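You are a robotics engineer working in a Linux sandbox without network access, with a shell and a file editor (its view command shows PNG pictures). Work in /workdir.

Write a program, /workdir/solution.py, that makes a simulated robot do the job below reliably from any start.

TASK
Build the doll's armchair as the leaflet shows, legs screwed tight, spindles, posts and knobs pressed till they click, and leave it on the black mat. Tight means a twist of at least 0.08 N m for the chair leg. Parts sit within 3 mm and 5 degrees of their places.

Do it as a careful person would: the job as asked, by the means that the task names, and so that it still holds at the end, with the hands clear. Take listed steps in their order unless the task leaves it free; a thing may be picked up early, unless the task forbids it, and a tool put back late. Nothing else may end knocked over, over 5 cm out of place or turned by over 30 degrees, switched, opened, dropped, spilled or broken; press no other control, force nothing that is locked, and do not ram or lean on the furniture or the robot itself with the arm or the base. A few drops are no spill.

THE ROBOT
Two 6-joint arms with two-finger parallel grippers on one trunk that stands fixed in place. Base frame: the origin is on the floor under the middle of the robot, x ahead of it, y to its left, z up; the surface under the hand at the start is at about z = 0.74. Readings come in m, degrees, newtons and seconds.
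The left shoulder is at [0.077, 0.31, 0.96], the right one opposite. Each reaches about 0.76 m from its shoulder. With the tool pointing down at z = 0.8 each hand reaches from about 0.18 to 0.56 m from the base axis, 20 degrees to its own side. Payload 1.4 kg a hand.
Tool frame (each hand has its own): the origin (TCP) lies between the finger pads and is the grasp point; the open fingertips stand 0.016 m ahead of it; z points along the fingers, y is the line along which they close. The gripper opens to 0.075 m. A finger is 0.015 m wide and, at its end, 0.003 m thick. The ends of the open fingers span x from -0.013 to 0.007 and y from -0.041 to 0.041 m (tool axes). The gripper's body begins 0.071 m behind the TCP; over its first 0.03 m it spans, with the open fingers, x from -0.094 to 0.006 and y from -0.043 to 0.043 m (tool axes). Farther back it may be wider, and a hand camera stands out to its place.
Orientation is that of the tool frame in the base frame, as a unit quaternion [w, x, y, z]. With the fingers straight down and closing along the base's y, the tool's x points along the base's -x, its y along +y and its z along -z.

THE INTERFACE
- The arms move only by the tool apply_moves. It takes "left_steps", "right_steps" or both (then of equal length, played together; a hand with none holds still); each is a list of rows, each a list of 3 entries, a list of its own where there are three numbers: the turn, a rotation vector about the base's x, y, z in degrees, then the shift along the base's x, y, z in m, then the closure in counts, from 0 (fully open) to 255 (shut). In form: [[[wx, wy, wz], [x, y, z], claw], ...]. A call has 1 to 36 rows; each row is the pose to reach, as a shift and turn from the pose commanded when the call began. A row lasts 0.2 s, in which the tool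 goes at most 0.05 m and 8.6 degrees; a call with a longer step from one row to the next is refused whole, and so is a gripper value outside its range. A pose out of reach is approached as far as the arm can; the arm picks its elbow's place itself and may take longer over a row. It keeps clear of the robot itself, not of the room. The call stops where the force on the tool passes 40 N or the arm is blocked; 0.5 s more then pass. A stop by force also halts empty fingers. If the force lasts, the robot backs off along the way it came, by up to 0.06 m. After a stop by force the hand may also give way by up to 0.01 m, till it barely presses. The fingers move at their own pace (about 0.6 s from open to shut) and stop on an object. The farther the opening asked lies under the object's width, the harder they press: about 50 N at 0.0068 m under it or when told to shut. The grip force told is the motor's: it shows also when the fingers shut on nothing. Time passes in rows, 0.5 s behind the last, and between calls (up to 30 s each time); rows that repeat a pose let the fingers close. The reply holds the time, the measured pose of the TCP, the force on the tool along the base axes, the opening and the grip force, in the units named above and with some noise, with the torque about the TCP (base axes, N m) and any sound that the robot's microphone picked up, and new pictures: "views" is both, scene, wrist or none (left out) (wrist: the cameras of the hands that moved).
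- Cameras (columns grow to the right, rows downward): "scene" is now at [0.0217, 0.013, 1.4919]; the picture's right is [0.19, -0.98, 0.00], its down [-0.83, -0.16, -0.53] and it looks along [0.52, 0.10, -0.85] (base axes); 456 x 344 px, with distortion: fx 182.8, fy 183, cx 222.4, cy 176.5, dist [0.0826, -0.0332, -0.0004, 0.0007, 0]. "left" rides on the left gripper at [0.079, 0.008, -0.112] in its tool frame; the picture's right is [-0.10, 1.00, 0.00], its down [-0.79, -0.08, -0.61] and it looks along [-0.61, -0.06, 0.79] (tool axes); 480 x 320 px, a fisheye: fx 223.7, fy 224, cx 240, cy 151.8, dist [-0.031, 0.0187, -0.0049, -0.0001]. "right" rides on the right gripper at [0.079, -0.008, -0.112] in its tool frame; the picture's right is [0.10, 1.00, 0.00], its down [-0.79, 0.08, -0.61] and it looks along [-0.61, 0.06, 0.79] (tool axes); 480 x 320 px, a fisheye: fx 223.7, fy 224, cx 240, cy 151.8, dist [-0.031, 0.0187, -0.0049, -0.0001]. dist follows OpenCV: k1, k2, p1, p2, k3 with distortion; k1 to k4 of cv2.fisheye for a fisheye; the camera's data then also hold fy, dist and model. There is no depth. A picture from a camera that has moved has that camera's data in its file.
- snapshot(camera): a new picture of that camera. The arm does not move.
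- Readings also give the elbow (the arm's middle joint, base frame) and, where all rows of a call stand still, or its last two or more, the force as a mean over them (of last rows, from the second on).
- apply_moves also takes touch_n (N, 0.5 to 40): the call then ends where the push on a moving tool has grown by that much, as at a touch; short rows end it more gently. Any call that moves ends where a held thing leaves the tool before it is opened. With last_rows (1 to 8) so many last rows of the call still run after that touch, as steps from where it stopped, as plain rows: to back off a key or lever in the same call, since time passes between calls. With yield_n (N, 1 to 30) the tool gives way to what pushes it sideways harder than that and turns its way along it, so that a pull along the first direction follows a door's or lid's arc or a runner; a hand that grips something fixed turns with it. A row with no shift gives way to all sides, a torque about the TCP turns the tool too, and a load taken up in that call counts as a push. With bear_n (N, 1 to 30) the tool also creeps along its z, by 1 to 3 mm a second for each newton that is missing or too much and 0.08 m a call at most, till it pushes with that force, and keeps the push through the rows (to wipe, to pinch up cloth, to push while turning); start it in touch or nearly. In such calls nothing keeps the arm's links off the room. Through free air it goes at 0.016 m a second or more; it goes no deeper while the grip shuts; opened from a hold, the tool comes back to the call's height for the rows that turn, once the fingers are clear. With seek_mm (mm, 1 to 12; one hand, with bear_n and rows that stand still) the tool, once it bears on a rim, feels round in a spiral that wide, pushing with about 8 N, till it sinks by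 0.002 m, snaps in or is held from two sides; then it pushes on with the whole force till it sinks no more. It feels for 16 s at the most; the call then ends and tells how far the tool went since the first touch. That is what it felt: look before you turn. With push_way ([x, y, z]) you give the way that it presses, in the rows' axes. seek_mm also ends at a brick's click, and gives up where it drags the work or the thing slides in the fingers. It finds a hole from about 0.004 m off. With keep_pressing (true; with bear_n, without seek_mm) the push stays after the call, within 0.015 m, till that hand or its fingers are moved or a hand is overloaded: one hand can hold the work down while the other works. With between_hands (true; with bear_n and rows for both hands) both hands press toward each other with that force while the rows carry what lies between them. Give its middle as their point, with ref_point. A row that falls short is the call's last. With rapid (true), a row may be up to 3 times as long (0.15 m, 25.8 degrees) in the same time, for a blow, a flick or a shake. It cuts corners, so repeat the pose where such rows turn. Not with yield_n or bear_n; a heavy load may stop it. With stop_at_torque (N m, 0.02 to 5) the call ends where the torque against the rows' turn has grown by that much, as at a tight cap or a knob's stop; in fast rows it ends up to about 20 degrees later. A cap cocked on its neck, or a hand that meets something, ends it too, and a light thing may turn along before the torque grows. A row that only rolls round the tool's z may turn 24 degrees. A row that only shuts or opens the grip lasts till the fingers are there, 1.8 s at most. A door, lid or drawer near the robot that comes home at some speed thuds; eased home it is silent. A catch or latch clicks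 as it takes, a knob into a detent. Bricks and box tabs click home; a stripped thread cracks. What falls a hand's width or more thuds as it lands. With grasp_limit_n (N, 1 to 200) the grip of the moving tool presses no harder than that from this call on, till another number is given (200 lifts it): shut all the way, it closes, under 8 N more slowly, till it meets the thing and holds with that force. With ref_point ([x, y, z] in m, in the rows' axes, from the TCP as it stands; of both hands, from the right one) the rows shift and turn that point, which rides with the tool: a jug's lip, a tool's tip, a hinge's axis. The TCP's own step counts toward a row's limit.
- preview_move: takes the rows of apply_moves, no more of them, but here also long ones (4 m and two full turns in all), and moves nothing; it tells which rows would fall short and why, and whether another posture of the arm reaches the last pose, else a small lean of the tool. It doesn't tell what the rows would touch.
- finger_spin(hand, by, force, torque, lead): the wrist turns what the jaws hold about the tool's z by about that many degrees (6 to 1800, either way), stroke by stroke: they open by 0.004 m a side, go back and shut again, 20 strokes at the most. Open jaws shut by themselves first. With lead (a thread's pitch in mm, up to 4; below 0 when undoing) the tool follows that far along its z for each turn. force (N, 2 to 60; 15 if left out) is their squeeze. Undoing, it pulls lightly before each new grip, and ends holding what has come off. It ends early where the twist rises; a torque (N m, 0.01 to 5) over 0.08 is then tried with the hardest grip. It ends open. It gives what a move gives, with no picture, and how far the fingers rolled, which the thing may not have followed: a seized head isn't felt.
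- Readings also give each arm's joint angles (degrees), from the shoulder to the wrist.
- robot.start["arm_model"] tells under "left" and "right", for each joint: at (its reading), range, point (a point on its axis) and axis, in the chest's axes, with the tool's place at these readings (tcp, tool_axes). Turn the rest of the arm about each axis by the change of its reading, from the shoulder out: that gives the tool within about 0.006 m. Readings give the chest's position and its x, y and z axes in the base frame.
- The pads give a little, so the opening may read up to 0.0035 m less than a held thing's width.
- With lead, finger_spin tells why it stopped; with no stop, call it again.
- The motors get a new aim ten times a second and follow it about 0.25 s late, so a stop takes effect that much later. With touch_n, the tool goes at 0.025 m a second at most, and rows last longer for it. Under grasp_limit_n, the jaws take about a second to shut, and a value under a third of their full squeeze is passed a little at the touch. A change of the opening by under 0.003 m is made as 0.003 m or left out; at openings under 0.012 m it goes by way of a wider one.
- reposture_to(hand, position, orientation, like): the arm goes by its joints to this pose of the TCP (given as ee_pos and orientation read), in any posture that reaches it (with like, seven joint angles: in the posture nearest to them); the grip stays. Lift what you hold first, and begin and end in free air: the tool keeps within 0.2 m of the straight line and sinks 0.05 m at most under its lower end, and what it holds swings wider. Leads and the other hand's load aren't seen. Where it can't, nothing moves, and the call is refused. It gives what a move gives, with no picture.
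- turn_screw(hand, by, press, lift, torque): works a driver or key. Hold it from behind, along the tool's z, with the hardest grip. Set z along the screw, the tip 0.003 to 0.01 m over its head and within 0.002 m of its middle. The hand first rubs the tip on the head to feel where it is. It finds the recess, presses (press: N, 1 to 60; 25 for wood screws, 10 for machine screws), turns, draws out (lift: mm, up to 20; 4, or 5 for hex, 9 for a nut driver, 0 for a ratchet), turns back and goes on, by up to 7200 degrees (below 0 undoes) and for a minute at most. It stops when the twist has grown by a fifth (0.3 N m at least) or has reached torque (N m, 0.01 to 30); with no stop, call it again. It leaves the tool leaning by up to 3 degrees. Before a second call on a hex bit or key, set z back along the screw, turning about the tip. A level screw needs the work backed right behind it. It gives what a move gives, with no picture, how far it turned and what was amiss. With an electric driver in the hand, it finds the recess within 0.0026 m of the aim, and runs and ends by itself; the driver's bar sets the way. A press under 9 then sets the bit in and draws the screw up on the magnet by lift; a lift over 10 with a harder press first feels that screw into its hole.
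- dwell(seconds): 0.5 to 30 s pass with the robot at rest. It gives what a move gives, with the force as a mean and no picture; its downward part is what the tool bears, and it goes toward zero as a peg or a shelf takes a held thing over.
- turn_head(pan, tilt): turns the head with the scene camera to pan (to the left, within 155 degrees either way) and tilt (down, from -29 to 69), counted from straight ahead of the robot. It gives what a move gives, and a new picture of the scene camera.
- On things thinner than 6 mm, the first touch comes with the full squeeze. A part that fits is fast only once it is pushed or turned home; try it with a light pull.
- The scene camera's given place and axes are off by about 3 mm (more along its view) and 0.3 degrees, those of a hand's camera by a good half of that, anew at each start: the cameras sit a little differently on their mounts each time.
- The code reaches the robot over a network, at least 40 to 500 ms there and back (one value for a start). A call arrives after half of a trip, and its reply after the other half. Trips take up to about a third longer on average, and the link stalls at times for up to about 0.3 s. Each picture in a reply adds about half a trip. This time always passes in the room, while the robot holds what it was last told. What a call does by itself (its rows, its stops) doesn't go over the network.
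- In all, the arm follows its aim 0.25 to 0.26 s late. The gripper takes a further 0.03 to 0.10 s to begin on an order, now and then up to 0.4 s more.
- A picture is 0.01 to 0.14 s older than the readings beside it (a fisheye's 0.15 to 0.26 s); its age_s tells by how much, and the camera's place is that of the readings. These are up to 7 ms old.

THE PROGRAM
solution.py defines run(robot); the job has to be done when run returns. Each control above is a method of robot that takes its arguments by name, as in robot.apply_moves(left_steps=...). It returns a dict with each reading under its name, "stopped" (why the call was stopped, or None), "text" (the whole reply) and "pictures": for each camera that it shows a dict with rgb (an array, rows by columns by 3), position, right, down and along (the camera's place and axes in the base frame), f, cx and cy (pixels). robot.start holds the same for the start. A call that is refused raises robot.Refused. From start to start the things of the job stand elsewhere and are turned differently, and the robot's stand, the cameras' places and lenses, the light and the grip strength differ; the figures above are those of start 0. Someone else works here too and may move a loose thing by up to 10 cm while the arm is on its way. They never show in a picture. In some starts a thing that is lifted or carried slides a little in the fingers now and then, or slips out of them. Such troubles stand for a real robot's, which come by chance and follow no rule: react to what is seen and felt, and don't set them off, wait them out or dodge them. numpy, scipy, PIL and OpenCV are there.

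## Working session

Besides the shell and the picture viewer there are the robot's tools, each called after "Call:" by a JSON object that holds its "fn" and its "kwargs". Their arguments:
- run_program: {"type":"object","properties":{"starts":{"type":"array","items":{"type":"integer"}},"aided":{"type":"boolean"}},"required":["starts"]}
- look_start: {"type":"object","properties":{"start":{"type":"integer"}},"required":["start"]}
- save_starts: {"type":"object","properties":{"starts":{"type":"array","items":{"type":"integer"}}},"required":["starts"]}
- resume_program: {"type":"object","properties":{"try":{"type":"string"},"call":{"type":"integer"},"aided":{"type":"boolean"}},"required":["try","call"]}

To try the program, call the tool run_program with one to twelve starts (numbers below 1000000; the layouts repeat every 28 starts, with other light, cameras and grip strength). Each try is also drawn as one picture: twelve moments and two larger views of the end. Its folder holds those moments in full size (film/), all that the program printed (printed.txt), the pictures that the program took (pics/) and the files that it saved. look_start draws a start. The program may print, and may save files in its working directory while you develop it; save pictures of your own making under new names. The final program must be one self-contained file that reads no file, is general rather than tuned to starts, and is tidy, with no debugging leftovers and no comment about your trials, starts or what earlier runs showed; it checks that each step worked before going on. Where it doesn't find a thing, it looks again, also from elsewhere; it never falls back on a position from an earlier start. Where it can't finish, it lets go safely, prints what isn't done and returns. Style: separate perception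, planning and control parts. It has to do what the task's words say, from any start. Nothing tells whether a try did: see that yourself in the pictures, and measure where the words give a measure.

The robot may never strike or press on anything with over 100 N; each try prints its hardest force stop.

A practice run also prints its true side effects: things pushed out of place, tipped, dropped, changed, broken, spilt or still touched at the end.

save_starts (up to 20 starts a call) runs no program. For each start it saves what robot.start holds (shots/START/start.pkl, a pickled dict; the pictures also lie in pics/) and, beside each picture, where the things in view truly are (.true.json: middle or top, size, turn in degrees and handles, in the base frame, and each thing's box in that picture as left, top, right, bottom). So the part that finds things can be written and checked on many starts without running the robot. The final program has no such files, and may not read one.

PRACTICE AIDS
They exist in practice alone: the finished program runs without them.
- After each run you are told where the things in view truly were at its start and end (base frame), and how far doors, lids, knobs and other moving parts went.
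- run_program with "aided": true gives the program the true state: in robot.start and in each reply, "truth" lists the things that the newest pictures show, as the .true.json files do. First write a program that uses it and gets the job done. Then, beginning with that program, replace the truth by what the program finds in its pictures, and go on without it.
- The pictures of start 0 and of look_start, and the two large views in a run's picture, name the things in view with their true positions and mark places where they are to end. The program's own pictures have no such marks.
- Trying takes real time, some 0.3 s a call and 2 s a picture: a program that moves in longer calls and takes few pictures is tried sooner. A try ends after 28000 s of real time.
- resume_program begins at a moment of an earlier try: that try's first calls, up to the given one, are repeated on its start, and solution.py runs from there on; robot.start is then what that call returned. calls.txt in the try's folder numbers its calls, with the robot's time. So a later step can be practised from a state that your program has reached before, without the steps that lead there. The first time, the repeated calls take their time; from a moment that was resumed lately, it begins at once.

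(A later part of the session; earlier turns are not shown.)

```bash
cd /workdir; ls; wc -l src/*.py exp.py tools/*.py; cat tools/build.sh; cat tools/mockall.sh
```

```text
__pycache__
bak
exp.py
exp1.py
old
pics
runs
shots
solution.py
src
start0
t1.py
t10.py
t11.py
t12.py
t13.py
t14.py
t15.py
t16.py
t17.py
t18.py
t19.py
t2.py
t20.py
t21.py
t22.py
t23.py
t24.py
t25.py
t26.py
t3.py
t4.py
t5.py
t6.py
t7.py
t8.py
t9.py
tools
view
worlds
   356 src/a_geometry.py
   128 src/b1_models.py
    76 src/b2_kinematics.py
   296 src/c_vision.py
   346 src/d_world.py
   131 src/e_planning.py
   413 src/f_grasping.py
   194 src/g_control.py
   142 src/h1_skills.py
   147 src/h2_finding.py
   210 src/h3_fitting.py
   171 src/i_job.py
    96 exp.py
    38 tools/base.py
    20 tools/crop.py
    35 tools/ctl.py
    70 tools/dbg.py
    14 tools/draw.py
    28 tools/kin0.py
    14 tools/lay.py
    57 tools/lib.py
    18 tools/libd.py
    11 tools/libw.py
     7 tools/mkworlds.py
   160 tools/mock.py
    14 tools/mont.py
     4 tools/sub.py
    27 tools/t30.py
    36 tools/t31.py
    13 tools/t32.py
    27 tools/t33.py
    21 tools/t34.py
    14 tools/t35.py
    23 tools/t36.py
    16 tools/t37.py
  3373 total
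#!/bin/bash
# build.sh [experiment.py [checkpoint.pkl]]
cd /workdir
if [ -z "$1" ]; then cat src/*.py > solution.py; else
{ cat src/*.py tools/dbg.py; if [ -n "$2" ]; then echo "STATE='$(base64 -w0 $2)'"; else echo "STATE=None"; fi; cat $1; } > solution.py; fi
python3 -m py_compile solution.py && echo built
#!/bin/bash
# mockall.sh "starts" extra args
cd /workdir; export OMP_NUM_THREADS=1 OPENBLAS_NUM_THREADS=1; S=$1; shift
echo $S | tr ' ' '\n' | xargs -P2 -I{} sh -c "timeout 1500 python3 tools/mock.py {} trace dump $* > /tmp/m{}.txt 2>&1"
for s in $S; do grep -v "^   [a-z]" /tmp/m$s.txt | sed 's/ at call.*//; s/ -[0-9.]*$//' | grep -v "^The chair is built" | cut -c1-150 | uniq -c | tail -8; done
```

```bash
cd /workdir; cat src/e_planning.py
```

```text
# ======================================================================================
# Planning: clearances and routes.
# ======================================================================================

ROUTE_MARGIN = 0.015
JOINT_LEVERS = vec(0.45, 0.45, 0.35, 0.28, 0.22, 0.12)


class Stuck(Exception):
    """A step cannot be done, or did not work."""


class NoWay(Stuck):
    """No free way to a pose was found."""


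def clearance(probes, obstacles, enough=0.03):
    """For each set of balls in a stack, the least distance to any obstacle; what is beyond enough is not told apart."""
    least = np.full(len(probes), enough)
    if not probes.size:
        return least
    middles = (probes[..., :3].min(1) + probes[..., :3].max(1)) / 2
    radii = (np.linalg.norm(probes[..., :3] - middles[:, None], axis=-1) + probes[..., 3]).max(1)
    for thing in obstacles:
        near = np.flatnonzero(thing.clearance(middles) < radii + enough)
        if len(near):
            least[near] = np.minimum(least[near], (thing.clearance(probes[near, :, :3]) - probes[near, :, 3]).min(1))
    return least


class Space:
    """The room that one hand has to move in, at some opening and with what it holds.

    Unless others are given, the other hand counts where it is now. With bare, the load is left out.
    """

    def __init__(self, world, hand, width=None, ignoring=(), others=None, bare=False):
        self.hand = hand
        width = hand.width if width is None else width
        load = world.assembly(hand.held) if hand.held else []
        things = world.surroundings() + (world.other(hand).things if others is None else others)
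        self.floor = [world.mat, world.border]
        self.obstacles = [thing for thing in things if thing not in [*load, *ignoring, *self.floor, world.bench]]
        self.obstacles.append(Thing("neighbours", NEIGHBOURS, np.eye(4), parent=world.station))
        fingers, housing, camera = (np.vstack([carry_probes(thing.local, thing.probes) for thing in things])
                                    for things in np.split(np.array(hand.body(None, hand.q, width)[:4]), (2, 3)))
        for group in (fingers, housing, camera):
            group[:, 3] += 0.03 * np.maximum(np.linalg.norm(group[:, :3], axis=1) - 0.02, 0)
        self.groups = [fingers, housing, camera] + [carry_probes(inverse(hand.T) @ part.T, part.probes) for part in load if not bare]
        self.error = hand.error_at(hand.q)

    def clearance(self, q, tools=None):
        """The clearance at each of a stack of joint vectors. The fingers may come nearer to the bench than the rest."""
        frames = self.hand.linkage.links(q)
        tools = frames[-1] @ self.error if tools is None else tools
        stacks = [carry_probes(tools, group) for group in self.groups]
        stacks += [carry_probes(frames[joint] @ place, shapes[0].probes[:-16:6]) for joint, place, shapes in LINKS[1:]]
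        over_bench = [clearance(stack, self.floor) for stack in stacks]
        over_bench[0] += 0.005 * (over_bench[0] > -0.0005)
        return np.min(over_bench + [clearance(stack, self.obstacles) for stack in stacks], axis=0)

    def clearance_at(self, tools):
        """The clearance at each of a stack of true tool poses; negative where the arm cannot get there."""
        q = self.hand.rough_joints(tools)
        return np.where(leeway(q) > 1, self.clearance(np.nan_to_num(q), tools), -1.0)

    def withdrawal(self, T):
        """A pose straight back from T, in the plane of the pads, where the hand is well clear; None if there is none."""
        distances, angles = np.arange(0, 0.091, 0.0075), np.radians(vec(0, 25, 50, 75, -25))
        ways = T @ np.array([[shift(d * math.sin(a), 0, -d * math.cos(a)) for d in distances] for a in angles])
        room = self.clearance_at(ways.reshape(-1, 4, 4)).reshape(ways.shape[:2])
        free = np.minimum.accumulate(room[:, 1:], axis=1) > np.clip(room[0, 0] - 0.001, -0.003, 0.002)
        merit = np.minimum(room, ROUTE_MARGIN)[:, 1:] - 0.05 * np.abs(distances[1:] - 0.05) - 0.002 * np.abs(angles)[:, None]
        return ways[:, 1:][free][merit[free].argmax()] if free.any() else None

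    def passes(self, a, b, room_a, room_b):
        """Whether the straight way between two joint vectors is free. Near its ends it may be as tight as they are."""
        span = length(np.radians(b - a) * JOINT_LEVERS)
        share = np.linspace(0, 1, int(span / 0.012) + 3)[1:-1]
        needed = np.minimum(ROUTE_MARGIN, np.minimum(room_a + 0.1 * span * share, room_b + 0.1 * span * (1 - share))) - 0.002
        return all((self.clearance(a + np.outer(share[i::3], b - a)) > needed[i::3]).all() for i in range(min(3, len(share))))

    def waypoints(self, start, goal, count):
        """Postures above and around the straight way."""
        random = np.random.default_rng(count)
        share = np.clip(random.uniform(-0.3, 1.3, (count, 1)), 0, 1)
        tools = self.hand.linkage.tool(start + share * (goal - start) + random.normal(0, 1, (count, 6)) * count / 25)
        tools[:, :3, 3] += random.uniform((-0.1, -0.06, 0), (0.03, 0.06, 0.3), (count, 3)) * random.uniform(0.2, 1, (count, 1))
        q = self.hand.linkage.joints(tools)
        q[:, 3:] = np.clip(q[:, 3:], JOINT_LIMITS[3:, 0] + 6, JOINT_LIMITS[3:, 1] - 6)
        return q[leeway(q) > 4]

    def route(self, goal):
        """Joint vectors that lead to the goal on free straight ways."""
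        ends = np.array([self.hand.q, goal])
        end_room = self.clearance(ends)
        if self.passes(*ends, *end_room):
            return [goal]
        for count in (100, 400):
            vias = self.waypoints(*ends, count)
            room = self.clearance(vias)
            nodes, room = np.vstack([ends, vias[room > ROUTE_MARGIN]]), np.r_[end_room, room[room > ROUTE_MARGIN]]
            cost = np.linalg.norm(np.radians(nodes[:, None] - nodes) * JOINT_LEVERS, axis=-1) + 0.02
            cost += 0.5 * (np.maximum(1.0 - origin(self.hand.linkage.tool(nodes))[:, 2], 0) + 4 * (0.03 - room))
            cost[0, 1], free = np.inf, set()
            for _ in range(count // 2):
                way = cheapest_way(cost, 0, 1)
                if way is None:
                    break
                for a, b in zip(way, way[1:]):
                    if (a, b) not in free and not self.passes(nodes[a], nodes[b], room[a], room[b]):
                        cost[a, b] = np.inf
                        cost[:, b] += 0.03 * (b != 1)
                        cost[a] += 0.03 * (a != 0)
                        break
                    free.add((a, b))
                else:
                    return list(nodes[way[1:]])
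        raise NoWay(f"no free way for the {self.hand.side} hand")


def cheapest_way(cost, start, goal):
    total, before = dijkstra(np.where(np.isfinite(cost), cost, 0), indices=start, return_predecessors=True)
    if not np.isfinite(total[goal]):
        return None
    way = [goal]
    while way[0] != start:
        way.insert(0, before[way[0]])
    return way
```

```bash
cd /workdir; cat src/f_grasping.py
```

```text
# ======================================================================================
# Planning: how to hold each part, where to set it down for a new grip, and where to look from.
# ======================================================================================

BACK_OFF = 0.048
LIFT = 0.035
FINGER_GAP = 0.009
RELEASE_GAP = 0.005
REGRIP_COST = 3.0
AWKWARD = 1.0


class Grip(NamedTuple):
    pose: np.ndarray
    width: float
    cost: float


class Site(NamedTuple):
    """Where a part is taken or left: its pose, how far it must rise to be free, and the fingers' gap to it."""
    pose: np.ndarray
    lift: float
    gap: float = FINGER_GAP
    cost: float = 0.0


class Move(NamedTuple):
    """One carry. The poses are the part's, turned about its axis to suit the grip."""
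    hand: Hand
    grip: Grip
    source: Site
    target: Site
    last: bool


def grip_on(point, width, cost, lean, bearing=0, pad=(-2, 0, 4)):
    """The tool, leaning from a part's -z towards a bearing, with a point of its pads at a point of the part."""
    return Grip(tool_pose(millimetres(point), bearing, lean) @ pose(-millimetres(pad)), width / 1000, cost)


def rod_grips(name, *holds):
    """Grips round a turned part. A hold is a height, a cost and some leans; the steep leans are for a part that lies."""
    shape, grips = SHAPES[name][0], []
    for height, cost, leans in holds:
        radius = 1000 * shape.radius_at(height / 1000)
        for lean in leans:
            pad = (-1, 0, 18 - radius if abs(lean) >= 60 else 4)
            grips.append(grip_on((0, 0, height), 2 * radius, cost + (abs(lean - 10) / 50) ** 2, lean, pad=pad))
    housing = Thing("housing", HOUSING, np.eye(4))
    return [grip for grip in grips if housing.clearance(carry(inverse(grip.pose), shape.probes[:, :3])).min() > 0.008]


def board_grips(points, width, bearing, leans):
    """Grips across a board, with the fingertips just above its underside."""
    return [grip_on((x, y, 2.5 + 16 * math.cos(math.radians(lean)) + 5 * math.sin(math.radians(abs(lean)))), width,
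                    cost + (abs(lean - 10) / 50) ** 2, lean, bearing + way, pad=(0, 0, 0))
            for x, y, cost in points for lean in leans for way in (0, 180)]


GRIPS = {"leg": rod_grips("leg", (56, 0, (0, 15, 30, 45, 60, 90, -90))),
         "spindle": rod_grips("spindle", (118, 0, (-20, 10, 20, 30, 40, 50, 60)), (60, 0.3, (70, 90, -90))),
         "tall post": rod_grips("tall post", (132, 0, (-20, 10, 20, 30, 40, 50, 60)), (85, 0.3, (70, 90, -90))),
         "short post": rod_grips("short post", (64, 0, (-20, 10, 20, 30, 40, 50, 60)), (38, 0.3, (70, 90, -90))),
         "arm": board_grips([(-8, 0, 0), (-28, 0, 1), (22, 0, 1), (-48, 0, 2), (48, 0, 2)], 28, 0, (-20, 0, 20, 30, 40, 49)),
         "crest": board_grips([(0, 0, 0)] + mirrored([(0, 30, 1), (0, 62, 2)]), 20, 90, (-20, 0, 20, 30, 40, 49, 60)),
         "knob": [grip_on((0, 0, 9.5), 19, ((abs(lean) - 45) / 100) ** 2, lean, pad=(-1, 0, 8.5))
                  for lean in (30, 45, 60, 75, 90, 105, 120, -60, -75, -90, -105)]}
SPINS = {name: turns(2, np.arange(0, 360, 15 if isinstance(SHAPES[name][0], Turning) else 360)) for name in SHAPES}


def strain(q):
    """How awkward a posture is; infinite if the arm cannot take it."""
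    free = leeway(q)
    awkward = 3 / np.maximum(free, 1) + 0.15 * (q[..., 5] / 90) ** 2 + 0.3 * (q[..., 4] / 70) ** 2
    return np.where(free > 2, awkward, np.inf)


def tightness(room):
    return np.where(room > 0.001, 0.004 / np.maximum(room, 0.001), np.inf)


def stations(tools, lift):
    """For tool poses at a site: those, the poses backed off along the fingers, and the lifted ones."""
    return np.array([tools, tools @ shift(z=-BACK_OFF / 2), tools @ shift(z=-BACK_OFF), shift(z=lift / 2) @ tools, shift(z=lift) @ tools])


def rough_cost(hand, tools, lift):
    """A lower bound of what it costs to take or leave a part with these tool poses."""
    lowest = carry(tools, millimetres([(98, 0, -100), (-94, 0, -63), (0, 43, -63), (0, -43, -63), (0, 0, 14)]))[..., 2].min(-1)
    cost = np.full(len(tools), np.inf)
    on = lowest > TABLE
    cost[on] = strain(hand.rough_joints(stations(tools[on], lift)[::2])).max(0) + tightness(0.03)
    return cost


def best_hold(world, part, hand, grip, site):
    """The cost of holding a part like this at a site, and the site with the turn of the part and the gap that suit best."""
    poses = site.pose @ SPINS[part.name]
    rough = rough_cost(hand, poses @ grip.pose, site.lift)
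    poses, rough, best = poses[np.isfinite(rough)], rough[np.isfinite(rough)], (np.inf, site)
    tools = stations(poses @ grip.pose, site.lift)
    for gap, extra in ((site.gap, 0), (0.45 * site.gap, 1.0)):
        if len(poses) and best[0] > rough.min() + extra:
            space = Space(world, hand, grip.width + 2 * gap, world.assembly(part), others=[], bare=True)
            room = space.clearance_at(tools.reshape(-1, 4, 4)).reshape(tools.shape[:2]).min(0)
            cost = rough + extra + tightness(room) - tightness(0.03)
            best = min(best, (cost.min(), site._replace(pose=poses[cost.argmin()], gap=gap)), key=lambda hold: hold[0])
    return best


def resting_places(world, part, count=30):
    """Free places on the bench where a part may be set down, in all its turns."""
    shape, sites = part.shapes[0], []
    things = [thing for thing in world.surroundings() if thing not in (part, world.mat, world.bench, world.border)]
    spots = vec([(x, y, TABLE + 0.01) for x in np.arange(0.22, 0.6, 0.035) for y in np.arange(-0.42, 0.43, 0.035)])
    off_mat = np.abs(carry(inverse(world.station.T), spots)[:, :2]).max(1) - MAT_SIDE / 2
    spots = spots[world.on_bench(spots, shape.radius + 0.02) & (np.abs(off_mat) > min(shape.radius, 0.02))]
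    room = np.min([np.linalg.norm(spots[:, None, :2] - carry(thing.T, thing.probes[:, :3])[:, :2], axis=-1).min(1)
                   for thing in things], axis=0) - shape.radius
    costs = 0.02 / np.maximum(room + 0.03, 0.001) + np.abs(spots[:, 0] - 0.35) + np.abs(np.abs(spots[:, 1]) - 0.15)
    for i in np.argsort(costs)[:count]:
        for rest in RESTS[part.name][:2 if part.name in ("leg", "knob") else 1]:
            for yaw in np.arange(0, 360, 360 if upright_turning(part, rest) else 30):
                sites.append(Site(shift(*spots[i, :2], world.floor_at(spots[i])) @ turn(z=yaw) @ rest, LIFT, cost=costs[i]))
    room = clearance(carry_probes(np.array([site.pose for site in sites]), part.probes), things)
    return [site for site, free in zip(sites, room) if free > 0.018]


class Holds:
    """What it costs to hold a part in each way at some sites, the first being where it is. Bounds are made exact as needed."""

    def __init__(self, world, part):
        self.world, self.part, held = world, part, part.state == "held"
        self.options = [(part.parent, Grip(inverse(part.local), part.parent.width, 0))] if held else []
        self.options += [(hand, grip) for hand in world.hands for grip in GRIPS[part.name]]
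        self.sites, self.costs, self.exact = [], np.zeros((len(self.options), 0)), {}
        self.add([Site(part.T, LIFT)])
        if held:
            self.costs[0, 0], self.costs[1:, 0], self.exact[0, 0] = -1, np.inf, self.sites[0]

    def add(self, sites):
        """Take up more sites. Gives their numbers."""
        poses = np.array([site.pose for site in sites])[:, None] @ SPINS[self.part.name]
        bounds = [rough_cost(hand, (poses @ grip.pose).reshape(-1, 4, 4), sites[0].lift).reshape(len(sites), -1).min(1) + grip.cost / 2
                  for hand, grip in self.options]
        self.sites, self.costs = self.sites + sites, np.hstack([self.costs, bounds])
        return np.arange(len(self.sites))[-len(sites):]

    def are_exact(self, *entries):
        """Whether the costs of these pairs of option and site are exact. If not, one more of them is made so."""
        for option, site in entries:
            if (option, site) not in self.exact:
                cost, self.exact[option, site] = best_hold(self.world, self.part, *self.options[option], self.sites[site])
                self.costs[option, site] = cost + self.options[option][1].cost / 2
                return False
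        return True

    def move(self, option, site, last):
        return Move(*self.options[option], self.exact[option, 0], self.exact[option, site], last)

    def direct(self, *sites):
        """The least cost of keeping one grip at these sites, and that option."""
        while True:
            total = self.costs[:, sites].sum(1)
            if not np.isfinite(total.min()) or self.are_exact(*[(total.argmin(), site) for site in sites]):
                return total.min(), total.argmin()

    def detour(self, places, target=None, limit=np.inf):
        """The best carry to a place from which a new grip leads on, to a target if one is given; None if that costs over a limit."""
        extra, places = vec([place.cost for place in places]), self.add(places)
        while True:
            there = self.costs[:, :1] + self.costs[:, places]
            onward = self.costs[:, places] + (0 if target is None else self.costs[:, [target]])
            total = there.min(0) + np.minimum(onward.min(0), 30 + extra) + extra
            best = total.argmin()
            first, second = there[:, best].argmin(), onward[:, best].argmin()
            if total[best] >= limit:
                return None
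            if self.are_exact((first, 0), (second, target or 0), (first, places[best]), (second, places[best])):
                return self.move(first, places[best], False)


def plan_carry(world, part, target):
    """The first carry on the best way to a site: straight there, or by a place for a new grip. A held part keeps its grip."""
    holds = Holds(world, part)
    target = holds.add([target])[0]
    cost, option = holds.direct(0, target)
    if cost > REGRIP_COST + 2 and np.isfinite(holds.direct(target)[0]):
        if move := holds.detour(resting_places(world, part), target, cost - REGRIP_COST):
            return move
    if np.isfinite(cost):
        return holds.move(option, target, True)
    raise Stuck(f"no way to bring the {part.name} to its place")


def plan_clearing(world, part):
    """A carry to a better place for a loose part that the built chair would make hard to get at; None if that is of no use."""
    holds, later = Holds(world, part), world.foreseen()
    if part.state != "held" and not Holds(later, part).direct(0)[0] > holds.direct(0)[0] + 1.5:
        return None
    later.parts += [other for other in world.parts if other not in later.parts]
    return holds.detour([place for place in resting_places(later, part) if length(origin(place.pose) - world.station.position) > 0.22])


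def viewpoint(world, hand, point, others=None, distance=0.2, across=None):
    """A free tool pose from which a hand's camera sees a point well; if a direction is given, from across that."""
    tools, costs = [], []
    for bearing, elevation, aside, reach in itertools.product(range(-120, 121, 15), (20, 35, 50, 65), (-25, 0, 25), (0.85, 1.1, 1.4)):
        T = tool_pose((0, 0, 0), bearing + aside, 72 - elevation)
        sight = tool_pose((0, 0, 0), bearing, 90 - elevation)[:3, 2]
        tools.append(pose(point - distance * reach * sight - carry(T, origin(hand.camera.local))) @ T)
        alike = 0 if across is None else math.cos(math.radians(bearing - heading(across))) ** 2
        costs.append(2 * reach + 1.5 * alike + abs(elevation - 40) / 50 + abs(aside) / 200)
    tools = np.array(tools)
    costs += strain(hand.rough_joints(tools)) + 0.3 * np.linalg.norm(origin(tools) - hand.position, axis=1)
    costs[origin(tools)[:, 2] < TABLE + 0.055] = np.inf
    space = Space(world, hand, others=others)
    for some in np.array_split(np.argsort(costs), 20):
        for i in some[np.isfinite(costs[some]) & (space.clearance_at(tools[some]) > 0.02)]:
            eye = origin(tools[i] @ hand.camera.local)
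            around = point + 0.012 * vec([(0, 0, 1), (1, 0, 0.5), (-1, 0, 0.5), (0, 1, 0.5), (0, -1, 0.5)])
            ranges = cast(eye, unit(around - eye), space.obstacles)[0]
            if (ranges > np.linalg.norm(around - eye, axis=1) - 0.025).all():
                return tools[i]
    return None


def plan_strokes(world, leg):
    """The hand, the grip and the widest range of turns in which a leg on its stud can be turned."""
    angles, plans = np.arange(0, 360, 5), []
    for hand, grip in itertools.product(world.hands, GRIPS["leg"][:4]):
        tools = leg.T @ turns(2, angles) @ grip.pose
        q = hand.rough_joints(np.array([tools, tools @ shift(z=-0.02)]))
        free = (leeway(q) > 4).all(0) & (np.abs(q[0, :, 4]) < 65) & (q[0, :, 2] > 44)
        space = Space(world, hand, grip.width + 2 * FINGER_GAP, [leg], others=[], bare=True)
        free[free] = space.clearance_at(tools[free]) > 0.012
        for first in np.flatnonzero(free & ~np.roll(free, 1)):
            span = angles[np.roll(free, -first).argmin() - 1]
            used = min(span, 170)
            plans.append((used / (1 + grip.cost), hand, grip, angles[first] + (span + used) / 2, used))
    for _, hand, grip, first, span in sorted(plans, key=lambda plan: -plan[0]):
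        angles = [angle for angle in np.arange(first, first - span - 1, -5)
                  if leeway(hand.joints_for(leg.T @ turn(z=angle) @ grip.pose)) > 3]
        runs = np.split(angles, np.flatnonzero(np.diff(angles) < -5) + 1)
        run = max(runs, key=len)
        if len(run) > max(4, span / 10):
            return hand, grip, run[0], run[0] - run[-1]
    raise Stuck("no room to turn a leg")


# ======================================================================================
# Planning: turning the chair over. By a leg it is laid on its side; by the seat's edge it is stood up.
# ======================================================================================

CHAIR_MIDDLE = millimetres(0, 0, -20)
HOVER = 0.01
FORK_OPENING = 0.04
SIDES = (0, 90, 180, 270)


class Turnover(NamedTuple):
    cost: float
    hand: Hand
    grip: Grip
    path: np.ndarray
    tipped: float = 0.0


def cheapest(options):
    return sorted((option for option in options if np.isfinite(option.cost)), key=lambda option: option.cost)


def hovering(world, rotations, middles):
    """Poses of the chair, turned like this and with its middle over these points, in which it just touches the mat."""
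    balls = world.balls(world.chair)
    poses = rotations.copy()
    poses[..., :2, 3] = middles[..., :2] - (rotations[..., :3, :3] @ CHAIR_MIDDLE)[..., :2]
    poses[..., 2, 3] = MAT_TOP - (rotations[..., 2, :3] @ balls[:, :3].T - balls[:, 3]).min(-1)
    return poses


def turnover_paths(world, rotvec, ends, swivels, swivel_first):
    """Paths on which the chair turns about one of its own axes, swivels about the vertical and comes to end points."""
    share = np.linspace(0, 1, 13)
    moved, tipped = np.clip([2.4 * share - 0.2, 2 * share - 1] if swivel_first else [1.2 * share - 0.1] * 2, 0, 1)
    start = carry(world.chair.T, CHAIR_MIDDLE)
    tips = np.array([pose(rotation=world.chair.T[:3, :3]) @ turn(*rotvec * part) for part in tipped])
    paths = hovering(world, turns(2, np.outer(swivels, moved)) @ tips, start + (ends - start)[:, None] * moved[:, None])
    paths[:, 0] = world.chair.T
    paths[:, 1:-1, 2, 3] += HOVER + 0.025 * (1 - tipped[1:-1]) * swivel_first
    return paths


def path_costs(hand, grip, paths):
    """How awkward it is to carry the chair along each of some paths."""
    q = hand.rough_joints(np.concatenate([paths[:, :1] @ grip.pose @ shift(z=-BACK_OFF), paths @ grip.pose], 1))
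    steps = np.abs(np.diff(q, axis=1)).max((1, 2))
    return strain(q).max(1) + np.where(steps < 50, steps / 100, np.inf)


def is_free(world, option, exits):
    """Whether the hand and the chair touch nothing on a path, nor the hand when it is backed off at some of its poses."""
    space = Space(world, option.hand, option.grip.width + 2 * FINGER_GAP, world.assembly(world.chair), others=[], bare=True)
    tools = option.path @ option.grip.pose
    if space.clearance_at(np.concatenate([tools, tools[exits] @ shift(z=-BACK_OFF)])).min() < 0.006:
        return False
    room = clearance(carry_probes(option.path, world.balls(world.chair)), space.obstacles)
    return room[1:].min() > min(0.01, room[0] - 0.001)


def stances(world):
    """Upright poses of the chair with all its feet on the mat, and how hard the rest of the job is in each."""
    offsets = np.linspace(-0.044, 0.044, 9)
    middles = vec([world.station.position + (x, y, 0) for x in offsets for y in offsets])
    yaws = turns(2, np.arange(-75, 61, 15))
    poses = hovering(world, np.repeat(yaws, len(middles), 0), np.tile(middles, (len(yaws), 1)))
    feet = carry(inverse(world.station.T) @ poses, millimetres([(x, y, 0) for x, y in STUDS]))
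    edge = MAT_SIDE / 2 - np.abs(feet[..., :2]).max((1, 2))
    poses, costs = poses[edge > 0.016][::2], 0.02 / edge[edge > 0.016][::2]
    for seating in sum(UPPER_SEATINGS[1:], []):
        places, hardness = (poses @ seating.pose)[:, None] @ SPINS[seating.name][::3], []
        for hand, grip in itertools.product(world.hands, GRIPS[seating.name]):
            if grip.cost < AWKWARD:
                cost = rough_cost(hand, (places @ grip.pose).reshape(-1, 4, 4), seating.mouths[0] + 0.02)
                hardness.append(cost.reshape(len(poses), -1).min(1) + grip.cost + 2 * (hand is not world.hand_for(seating.name)))
        costs += np.min(hardness, axis=0).clip(0, 20) / 2
    return poses, costs


def lying_side(chair):
    """For the chair on its side: the bearing, in its own axes, of the seat's edge that is uppermost."""
    return 90 * round(heading(chair.T[2, :3]) / 90) % 360


def tipped_back(side, angle):
    """The upright chair, in its own axes, tipped so that one side rises and the feet of the other stay down."""
    return turn_about(turn(z=side)[:3, :3] @ millimetres(-70 if side % 180 else -63, 0, -118), turn(z=side - 90)[:3, 0] * angle)


def lowering(chair, tool, side, tipped):
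    """The chair's pose on its four feet, and the tool's way there while the raised edge of the seat rests on one finger."""
    poses = chair @ inverse(tipped_back(side, tipped)) @ np.array([tipped_back(side, angle) for angle in np.linspace(tipped, 0, 4)])
    edge = carry(poses, turn(z=side)[:3, 0][None] * 0.08 + (0, 0, -0.018))[:, 0]
    return poses[-1], [shift(z=tipped / 5000) @ pose(point - edge[0]) @ tool for point in edge[1:]]


def landings(world, goals, side):
    """The free ways to set the chair on two feet by one edge of its seat, the best first. Their paths are the last pose alone."""
    rim, (poses, costs), options = turn(z=side) @ shift(0.074 if side % 180 else 0.067, 0, -0.009), goals, []
    for hand in world.hands:
        space = Space(world, hand, FORK_OPENING, world.assembly(world.chair), others=[], bare=True)
        for slant, roll, tipped in itertools.product((-20, 0, 20), (90, -90), (12, 20, 24)):
            grip, tilt = Grip(rim @ turn(z=slant) @ turn(y=-90) @ turn(z=roll), 0.018, abs(slant) / 40), tipped_back(side, tipped)
            low = lowering(tilt, tilt @ grip.pose, side, tipped)[1][-1]
            tools = poses[:, None] @ np.array([tilt @ grip.pose, low, low @ shift(z=-0.035)])
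            cost = costs + grip.cost + tipped / 30 + strain(hand.rough_joints(tools)).max(1)
            some = np.argsort(cost)[:min(30, np.isfinite(cost).sum())]
            room = space.clearance_at(tools[some].reshape(-1, 4, 4)).reshape(-1, 3).min(1)
            options += [Turnover(cost[i] + extra, hand, grip, poses[i:i + 1] @ tilt, tipped) for i, extra in zip(some, 2 * tightness(room - 0.004))]
    return cheapest(options)


def plan_standing(world, ways):
    """How to stand up the chair that lies on its side, by one of some landings; None if there is no way."""
    options = []
    for way in ways[:120]:
        end = way.path[-1]
        rotvec = swing(end[2, :3], world.chair.T[2, :3])
        swivels = wrap(heading(end[:3, 0]) - heading((world.chair.T @ turn(*rotvec))[:3, 0])) + vec(0, 360, -360)
        swivels = swivels[np.abs(swivels) < 215]
        paths = turnover_paths(world, rotvec, np.tile(carry(end, CHAIR_MIDDLE), (len(swivels), 1)), swivels, True)
        costs = way.cost + path_costs(way.hand, way.grip, paths) / 2 + np.abs(swivels) / 300
        options += [way._replace(cost=cost, path=path) for cost, path in zip(costs, paths)]
    return next((option for option in cheapest(options)[:40] if is_free(world, option, [0])), None)


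def layings(world, side):
    """Ways to lay the upturned chair down with one side uppermost. It hangs from the leg that its weight tightens."""
    ends, swivels = map(vec, zip(*[(world.station.position + (x, y, 0), swivel) for x in (-0.035, 0, 0.035) for y in (-0.035, 0, 0.035)
                                   for swivel in range(-60, 61, 20)]))
    downward, axis = turn(z=side + 180)[:3, 0], turn(z=side + 90)[:3, 0]
    leg = min(LEG_SEATINGS, key=lambda seating: origin(seating.pose) @ (downward - axis))
    paths = turnover_paths(world, axis * SIDE_ANGLE, ends, swivels, False)
    costs = np.abs(swivels) / 100 + 8 * np.linalg.norm(origin(paths[:, -1])[:, :2] - world.station.position[:2], axis=1)
    options = []
    for hand, lean, bearing in itertools.product(world.hands, (-60, -45, 45, 60), range(0, 360, 30)):
        grip = grip_on((0, 0, 54), 23, 0.3 * (lean < 0), lean, bearing)
        grip = grip._replace(pose=leg.pose @ grip.pose)
        options += [Turnover(cost, hand, grip, path) for cost, path in zip(costs + grip.cost + path_costs(hand, grip, paths), paths)]
    return (option for option in cheapest(options)[:400] if is_free(world, option, [0, -1]))


def plan_laying(world, goals):
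    """How to lay the upturned chair on its side so that it can then be stood up best."""
    upturned, plans = world.chair.local, []
    for side, ways in sorted(((side, ways) for side in SIDES if (ways := landings(world, goals, side))), key=lambda item: item[1][0].cost):
        if plans and min(plan.cost for plan in plans) < ways[0].cost + 2:
            break
        tried = []
        for option in layings(world, side):
            if not any(np.allclose(option.path[-1], end) for end in tried):
                tried.append(option.path[-1])
                world.chair.local = option.path[-1]
                onward = plan_standing(world, ways)
                world.chair.local = upturned
                plans += [option._replace(cost=option.cost + onward.cost)] if onward else []
                if len(tried) == 12 or onward and len(tried) >= 4:
                    break
    if not plans:
        raise Stuck("no way to turn the chair over")
    return cheapest(plans)[0]
```

```bash
cd /workdir; cat src/i_job.py src/h1_skills.py
```

```text
# ======================================================================================
# The job.
# ======================================================================================

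ATTEMPTS = 6


class Job:
    def __init__(self, rig):
        self.rig, self.world, self.chair = rig, rig.world, rig.world.chair
        self.finder, self.fitter = Finder(rig), Fitter(rig)

    def persist(self, step, *arguments):
        """Do a step. After any trouble, sort things out and go on with it."""
        trouble = None
        for _ in range(ATTEMPTS):
            try:
                if trouble:
                    self.recover(trouble)
                return step(*arguments)
            except (Stuck, np.linalg.LinAlgError) as error:
                print("Trouble:", error)
                trouble = error
        raise Stuck(str(trouble))

    def recover(self, trouble):
        """Get the empty hands clear, and find again what has gone astray."""
        lost = [trouble.part] if isinstance(trouble, Lost) else []
        for hand in self.world.hands:
            self.rig.exert(hand)
            if hand.held is self.chair or hand.held and hand.width < EMPTY_WIDTH:
                lost.append(hand.held)
                self.let_go(hand)
            elif not hand.held and self.rig.servos[hand].claw == claw_for(0):
                self.rig.set_opening(hand, max(hand.width + 2 * FINGER_GAP, 0.03))
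        if self.chair in lost:
            self.finder.spot_chair()
        for hand in self.world.hands:
            if not hand.held and Space(self.world, hand).clearance(hand.q[None])[0] < ROUTE_MARGIN:
                self.fitter.withdraw(hand)
        for part in self.world.parts:
            if part in lost or part.state == "unseen":
                self.finder.find_again(part)

    def let_go(self, hand):
        """Open a hand where what it holds cannot fall: on the chair, on the mat, or where it was taken from."""
        part = hand.held
        if any(part is self.world.occupant(seating) for seating in LEG_SEATINGS + sum(UPPER_SEATINGS, [])):
            self.fitter.release(part, RELEASE_GAP, self.chair)
        elif hand.width < EMPTY_WIDTH:
            self.fitter.release(part, 2 * FINGER_GAP)
        elif part is self.chair:
            landed = hovering(self.world, pose(rotation=part.T[:3, :3]), carry(part.T, CHAIR_MIDDLE))
            with contextlib.suppress(Stuck):
                self.fitter.glide(hand, landed @ inverse(part.local), step=0.004, free=False)
            self.fitter.release(part, 2 * FINGER_GAP)
        else:
            self.fitter.put_down(part, part.taken_from)

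    def site(self, seating):
        return Site(self.chair.T @ seating.pose, seating.mouths[0] + 0.02, RELEASE_GAP)

    def choose(self, name):
        """The part of a kind to take next."""
        spares = [part for part in self.world.parts if part.name == name and part.state != "mounted"]
        return min(spares, key=lambda part: (("held", "loose", "racked", "unseen").index(part.state),
                                             abs(part.position[1] - self.chair.position[1])))

    def bring(self, part, seating):
        """Get a part into a hand that can fit it, by way of the bench if that needs a new grip."""
        for _ in range(8):
            move = plan_carry(self.world, part, self.site(seating))
            if part.state != "held":
                self.fitter.pick_up(part, move)
            elif move.last:
                return move
            else:
                self.fitter.put_down(part, move.target.pose)
        raise Stuck(f"no good grip on the {part.name}")

    def mount(self, seating):
        """Fit a part to a place on the chair. If one is on its way there already, go on with that."""
        part = self.world.occupant(seating)
        if part is None:
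            part = self.choose(seating.name)
            self.fitter.present(part, self.bring(part, seating), seating)
        elif part.state == "mounted" and part.name != "leg" and not part.done:
            self.fitter.take_as_planned(part, plan_carry(self.world, part, self.site(seating)))
        if part.state == "held":
            self.fitter.insert(part, seating)
        if part.name == "leg" and not part.done:
            self.fitter.screw(part, seating)

    def open_places(self, seatings):
        return [seating for seating in seatings if not getattr(self.world.occupant(seating), "done", False)]

    def mount_all(self, seatings):
        """Fill some places of one kind, working towards the side that the parts come from."""
        while places := self.open_places(seatings):
            foot = self.world.hand_for(places[0].name).linkage.foot
            self.persist(self.mount, max(places, key=lambda seating: length(origin(self.chair.T @ seating.pose) - foot)))

    def clear_ground(self):
        """Move the loose parts that the chair would hem in."""
        for part in sorted(self.world.parts[1:], key=lambda part: part.state != "held"):
            while part.state in ("loose", "held") and (move := plan_clearing(self.world, part)):
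                if part.state == "held":
                    self.fitter.put_down(part, move.target.pose)
                    break
                self.fitter.pick_up(part, move)

    def turn_upright(self):
        for _ in range(4):
            if self.chair.T[2, 2] > 0.9:
                return
            goals = stances(self.world)
            if self.chair.T[2, 2] < -0.9:
                self.fitter.lay_down(plan_laying(self.world, goals))
            elif turnover := plan_standing(self.world, landings(self.world, goals, lying_side(self.chair))):
                self.fitter.stand_up(turnover)
            else:
                break
        raise Stuck("the chair cannot be stood up")

    def get_ready(self):
        self.finder.survey()
        self.persist(self.finder.find_again, self.chair)
        self.persist(self.finder.find_loose_parts)

    def assemble(self):
        self.persist(self.clear_ground)
        self.mount_all(LEG_SEATINGS)
        self.persist(self.finder.find_loose_parts)
        self.persist(self.clear_ground)
        self.persist(self.turn_upright)
        for seatings in UPPER_SEATINGS:
            self.mount_all(seatings)

    def clear_away(self):
        """Let go of everything and park the hands."""
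        for hand in self.world.hands:
            with contextlib.suppress(Stuck):
                self.rig.exert(hand)
                if hand.held:
                    self.let_go(hand)
            with contextlib.suppress(Stuck):
                if self.rig.servos[hand].claw == claw_for(0) and not hand.held:
                    self.rig.set_opening(hand, hand.width + 2 * FINGER_GAP)
                if Space(self.world, hand).clearance(hand.q[None])[0] < ROUTE_MARGIN:
                    self.fitter.withdraw(hand)
                self.fitter.park(hand)

    def left_undone(self):
        undone = [f"{len(places)} x {places[0].name}" for seatings in [LEG_SEATINGS] + UPPER_SEATINGS
                  if (places := self.open_places(seatings))]
        return undone + ["standing the chair on the mat"] * (not self.world.stands_on_mat())


def run(robot):
    job = Job(Rig(robot, World(robot.start)))
    try:
        job.get_ready()
        job.assemble()
    except Stuck as trouble:
        print("Giving up:", trouble)
    finally:
        job.clear_away()
    undone = job.left_undone()
    print("Not done: " + ", ".join(undone) if undone else "The chair is built and stands on the mat.")


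# ======================================================================================
# Control: looking, travelling, taking hold and setting down.
# ======================================================================================

EMPTY_WIDTH = 0.003
SURE = 0.5


class Lost(Stuck):
    """A part is not where it should be."""

    def __init__(self, part):
        super().__init__(f"the {part.name} is not where it should be")
        self.part = part


def parking(hand):
    return tool_pose((0.22, 0.47 * hand.linkage.sign, 1.03), 30 * hand.linkage.sign, 30)


class Skills:
    def __init__(self, rig):
        self.rig, self.world, self.chair = rig, rig.world, rig.world.chair

    def look(self, cameras, *parts, least=FOUND):
        for part in self.world.track(self.rig.pictures(*cameras), parts, least):
            raise Lost(part)

    def eyes(self, hand, point):
        """A hand's camera, and the other's if that sees the point."""
        return [eye.side for eye in self.world.hands if eye is hand or eye.sees(point)]

    @staticmethod
    def check(hand, stopped):
        if hand.held and hand.width < EMPTY_WIDTH:
            raise Lost(hand.held)
        if stopped:
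            raise Stuck(f"the {hand.side} hand was stopped: {stopped}")

    def glide(self, hand, *poses, step=0.008, free=True):
        self.check(hand, self.rig.glide(hand, *poses, step=step, free=free))

    def travel(self, hand, T):
        """Take a hand to a pose by a free way. If there is none, the other hand is parked first."""
        other = self.world.other(hand)
        try:
            self.check(hand, self.rig.travel(hand, T))
        except NoWay:
            if other.held:
                raise
            self.check(other, self.rig.travel(other, parking(other)))
            self.check(hand, self.rig.travel(hand, T))

    def park(self, hand):
        if gap(hand.T, parking(hand))[0] > 0.03:
            self.travel(hand, parking(hand))

    def make_way(self, hand, tools):
        """Park the other hand if it is near where this one is to go."""
        other = self.world.other(hand)
        space = Space(self.world, other)
        space.obstacles, space.floor = [thing for T in tools for thing in hand.body_at(T, FULL_OPENING)], []
        if space.clearance(other.q[None])[0] < 0.02:
            self.park(other)

    def post_watcher(self, hand, point, tools):
        """Bring the other hand's camera to where it sees a point from across this hand's line of sight, if there is such a place."""
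        other = self.world.other(hand)
        bodies = [thing for T in tools for thing in hand.body_at(T, hand.width + 2 * RELEASE_GAP)]
        T = viewpoint(self.world, other, point, bodies + hand.things, across=point - hand.camera.position)
        if T is not None:
            with contextlib.suppress(NoWay):
                self.travel(other, T)

    def take(self, hand, grip, part, gap=FINGER_GAP):
        """Bring the open fingers round a part, correcting the way by what the hand's camera sees, and shut them."""
        def tool(distance):
            return part.T @ grip.pose @ shift(z=-distance)

        self.make_way(hand, stations(tool(0), LIFT))
        if hand.width > grip.width + 2 * gap + 0.004:
            self.rig.set_opening(hand, grip.width + 2 * gap)
        self.travel(hand, tool(BACK_OFF))
        self.rig.set_opening(hand, grip.width + 2 * gap)
        self.look([hand.side], part)
        self.glide(hand, tool(0.6 * BACK_OFF))
        self.look([hand.side], part, least=SURE if part.state == "loose" else FOUND)
        if gap < FINGER_GAP:
            self.rig.settle(hand, tool(0.6 * BACK_OFF), within=0.001, tries=3)
        self.glide(hand, tool(0.6 * BACK_OFF), tool(0))
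        self.rig.settle(hand, tool(0), within=0.0015, slack=0.0015, tries=3)
        self.rig.set_opening(hand, 0.0)
        self.check_grip(hand, grip, part)
        part.taken_from = part.T
        part.attach(hand)
        part.local = shift(y=-carry(part.local, origin(grip.pose))[1]) @ part.local
        part.state, hand.held = "held", part
        part.doubt = 2 * part.drift()

    @staticmethod
    def check_grip(hand, grip, part):
        if not -0.005 < hand.width - grip.width < 0.003:
            raise Lost(part)

    def take_as_planned(self, part, move):
        part.local = part.local @ inverse(part.T) @ move.source.pose
        self.take(move.hand, move.grip, part, move.source.gap)

    def pick_up(self, part, move):
        self.take_as_planned(part, move)
        self.glide(move.hand, shift(z=LIFT) @ move.hand.T, free=False)

    def release(self, part, gap, parent=None):
        """Open the fingers. The part stays where it is: on the bench, or on the chair."""
        hand = part.parent
        part.attach(parent)
        part.state, hand.held = "mounted" if parent else "loose", None
        part.doubt = 2 * part.drift()
        self.rig.set_opening(hand, hand.width + 2 * gap + 0.002)

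    def withdraw(self, hand):
        T = Space(self.world, hand).withdrawal(hand.T)
        if T is not None:
            self.glide(hand, T, free=False)

    def leave(self, part, place, gap=FINGER_GAP):
        """Let go of a part that has landed, and take it to lie as it does at a place close by."""
        self.release(part, gap)
        part.local = shift(*(part.middle - carry(place, part.shapes[0].centre))[:2]) @ place

    def put_down(self, part, place):
        hand = part.parent
        self.make_way(hand, stations(place @ inverse(part.local), LIFT))
        self.travel(hand, shift(z=LIFT) @ place @ inverse(part.local))
        self.world.track(self.rig.pictures(hand.side), [part])
        self.rig.settle(hand, shift(z=LIFT) @ place @ inverse(part.local), within=0.002, tries=3)
        self.glide(hand, shift(z=0.005) @ place @ inverse(part.local))
        self.glide(hand, shift(z=-0.001) @ place @ inverse(part.local), step=0.004, free=False)
        self.leave(part, place)
        self.withdraw(hand)
```

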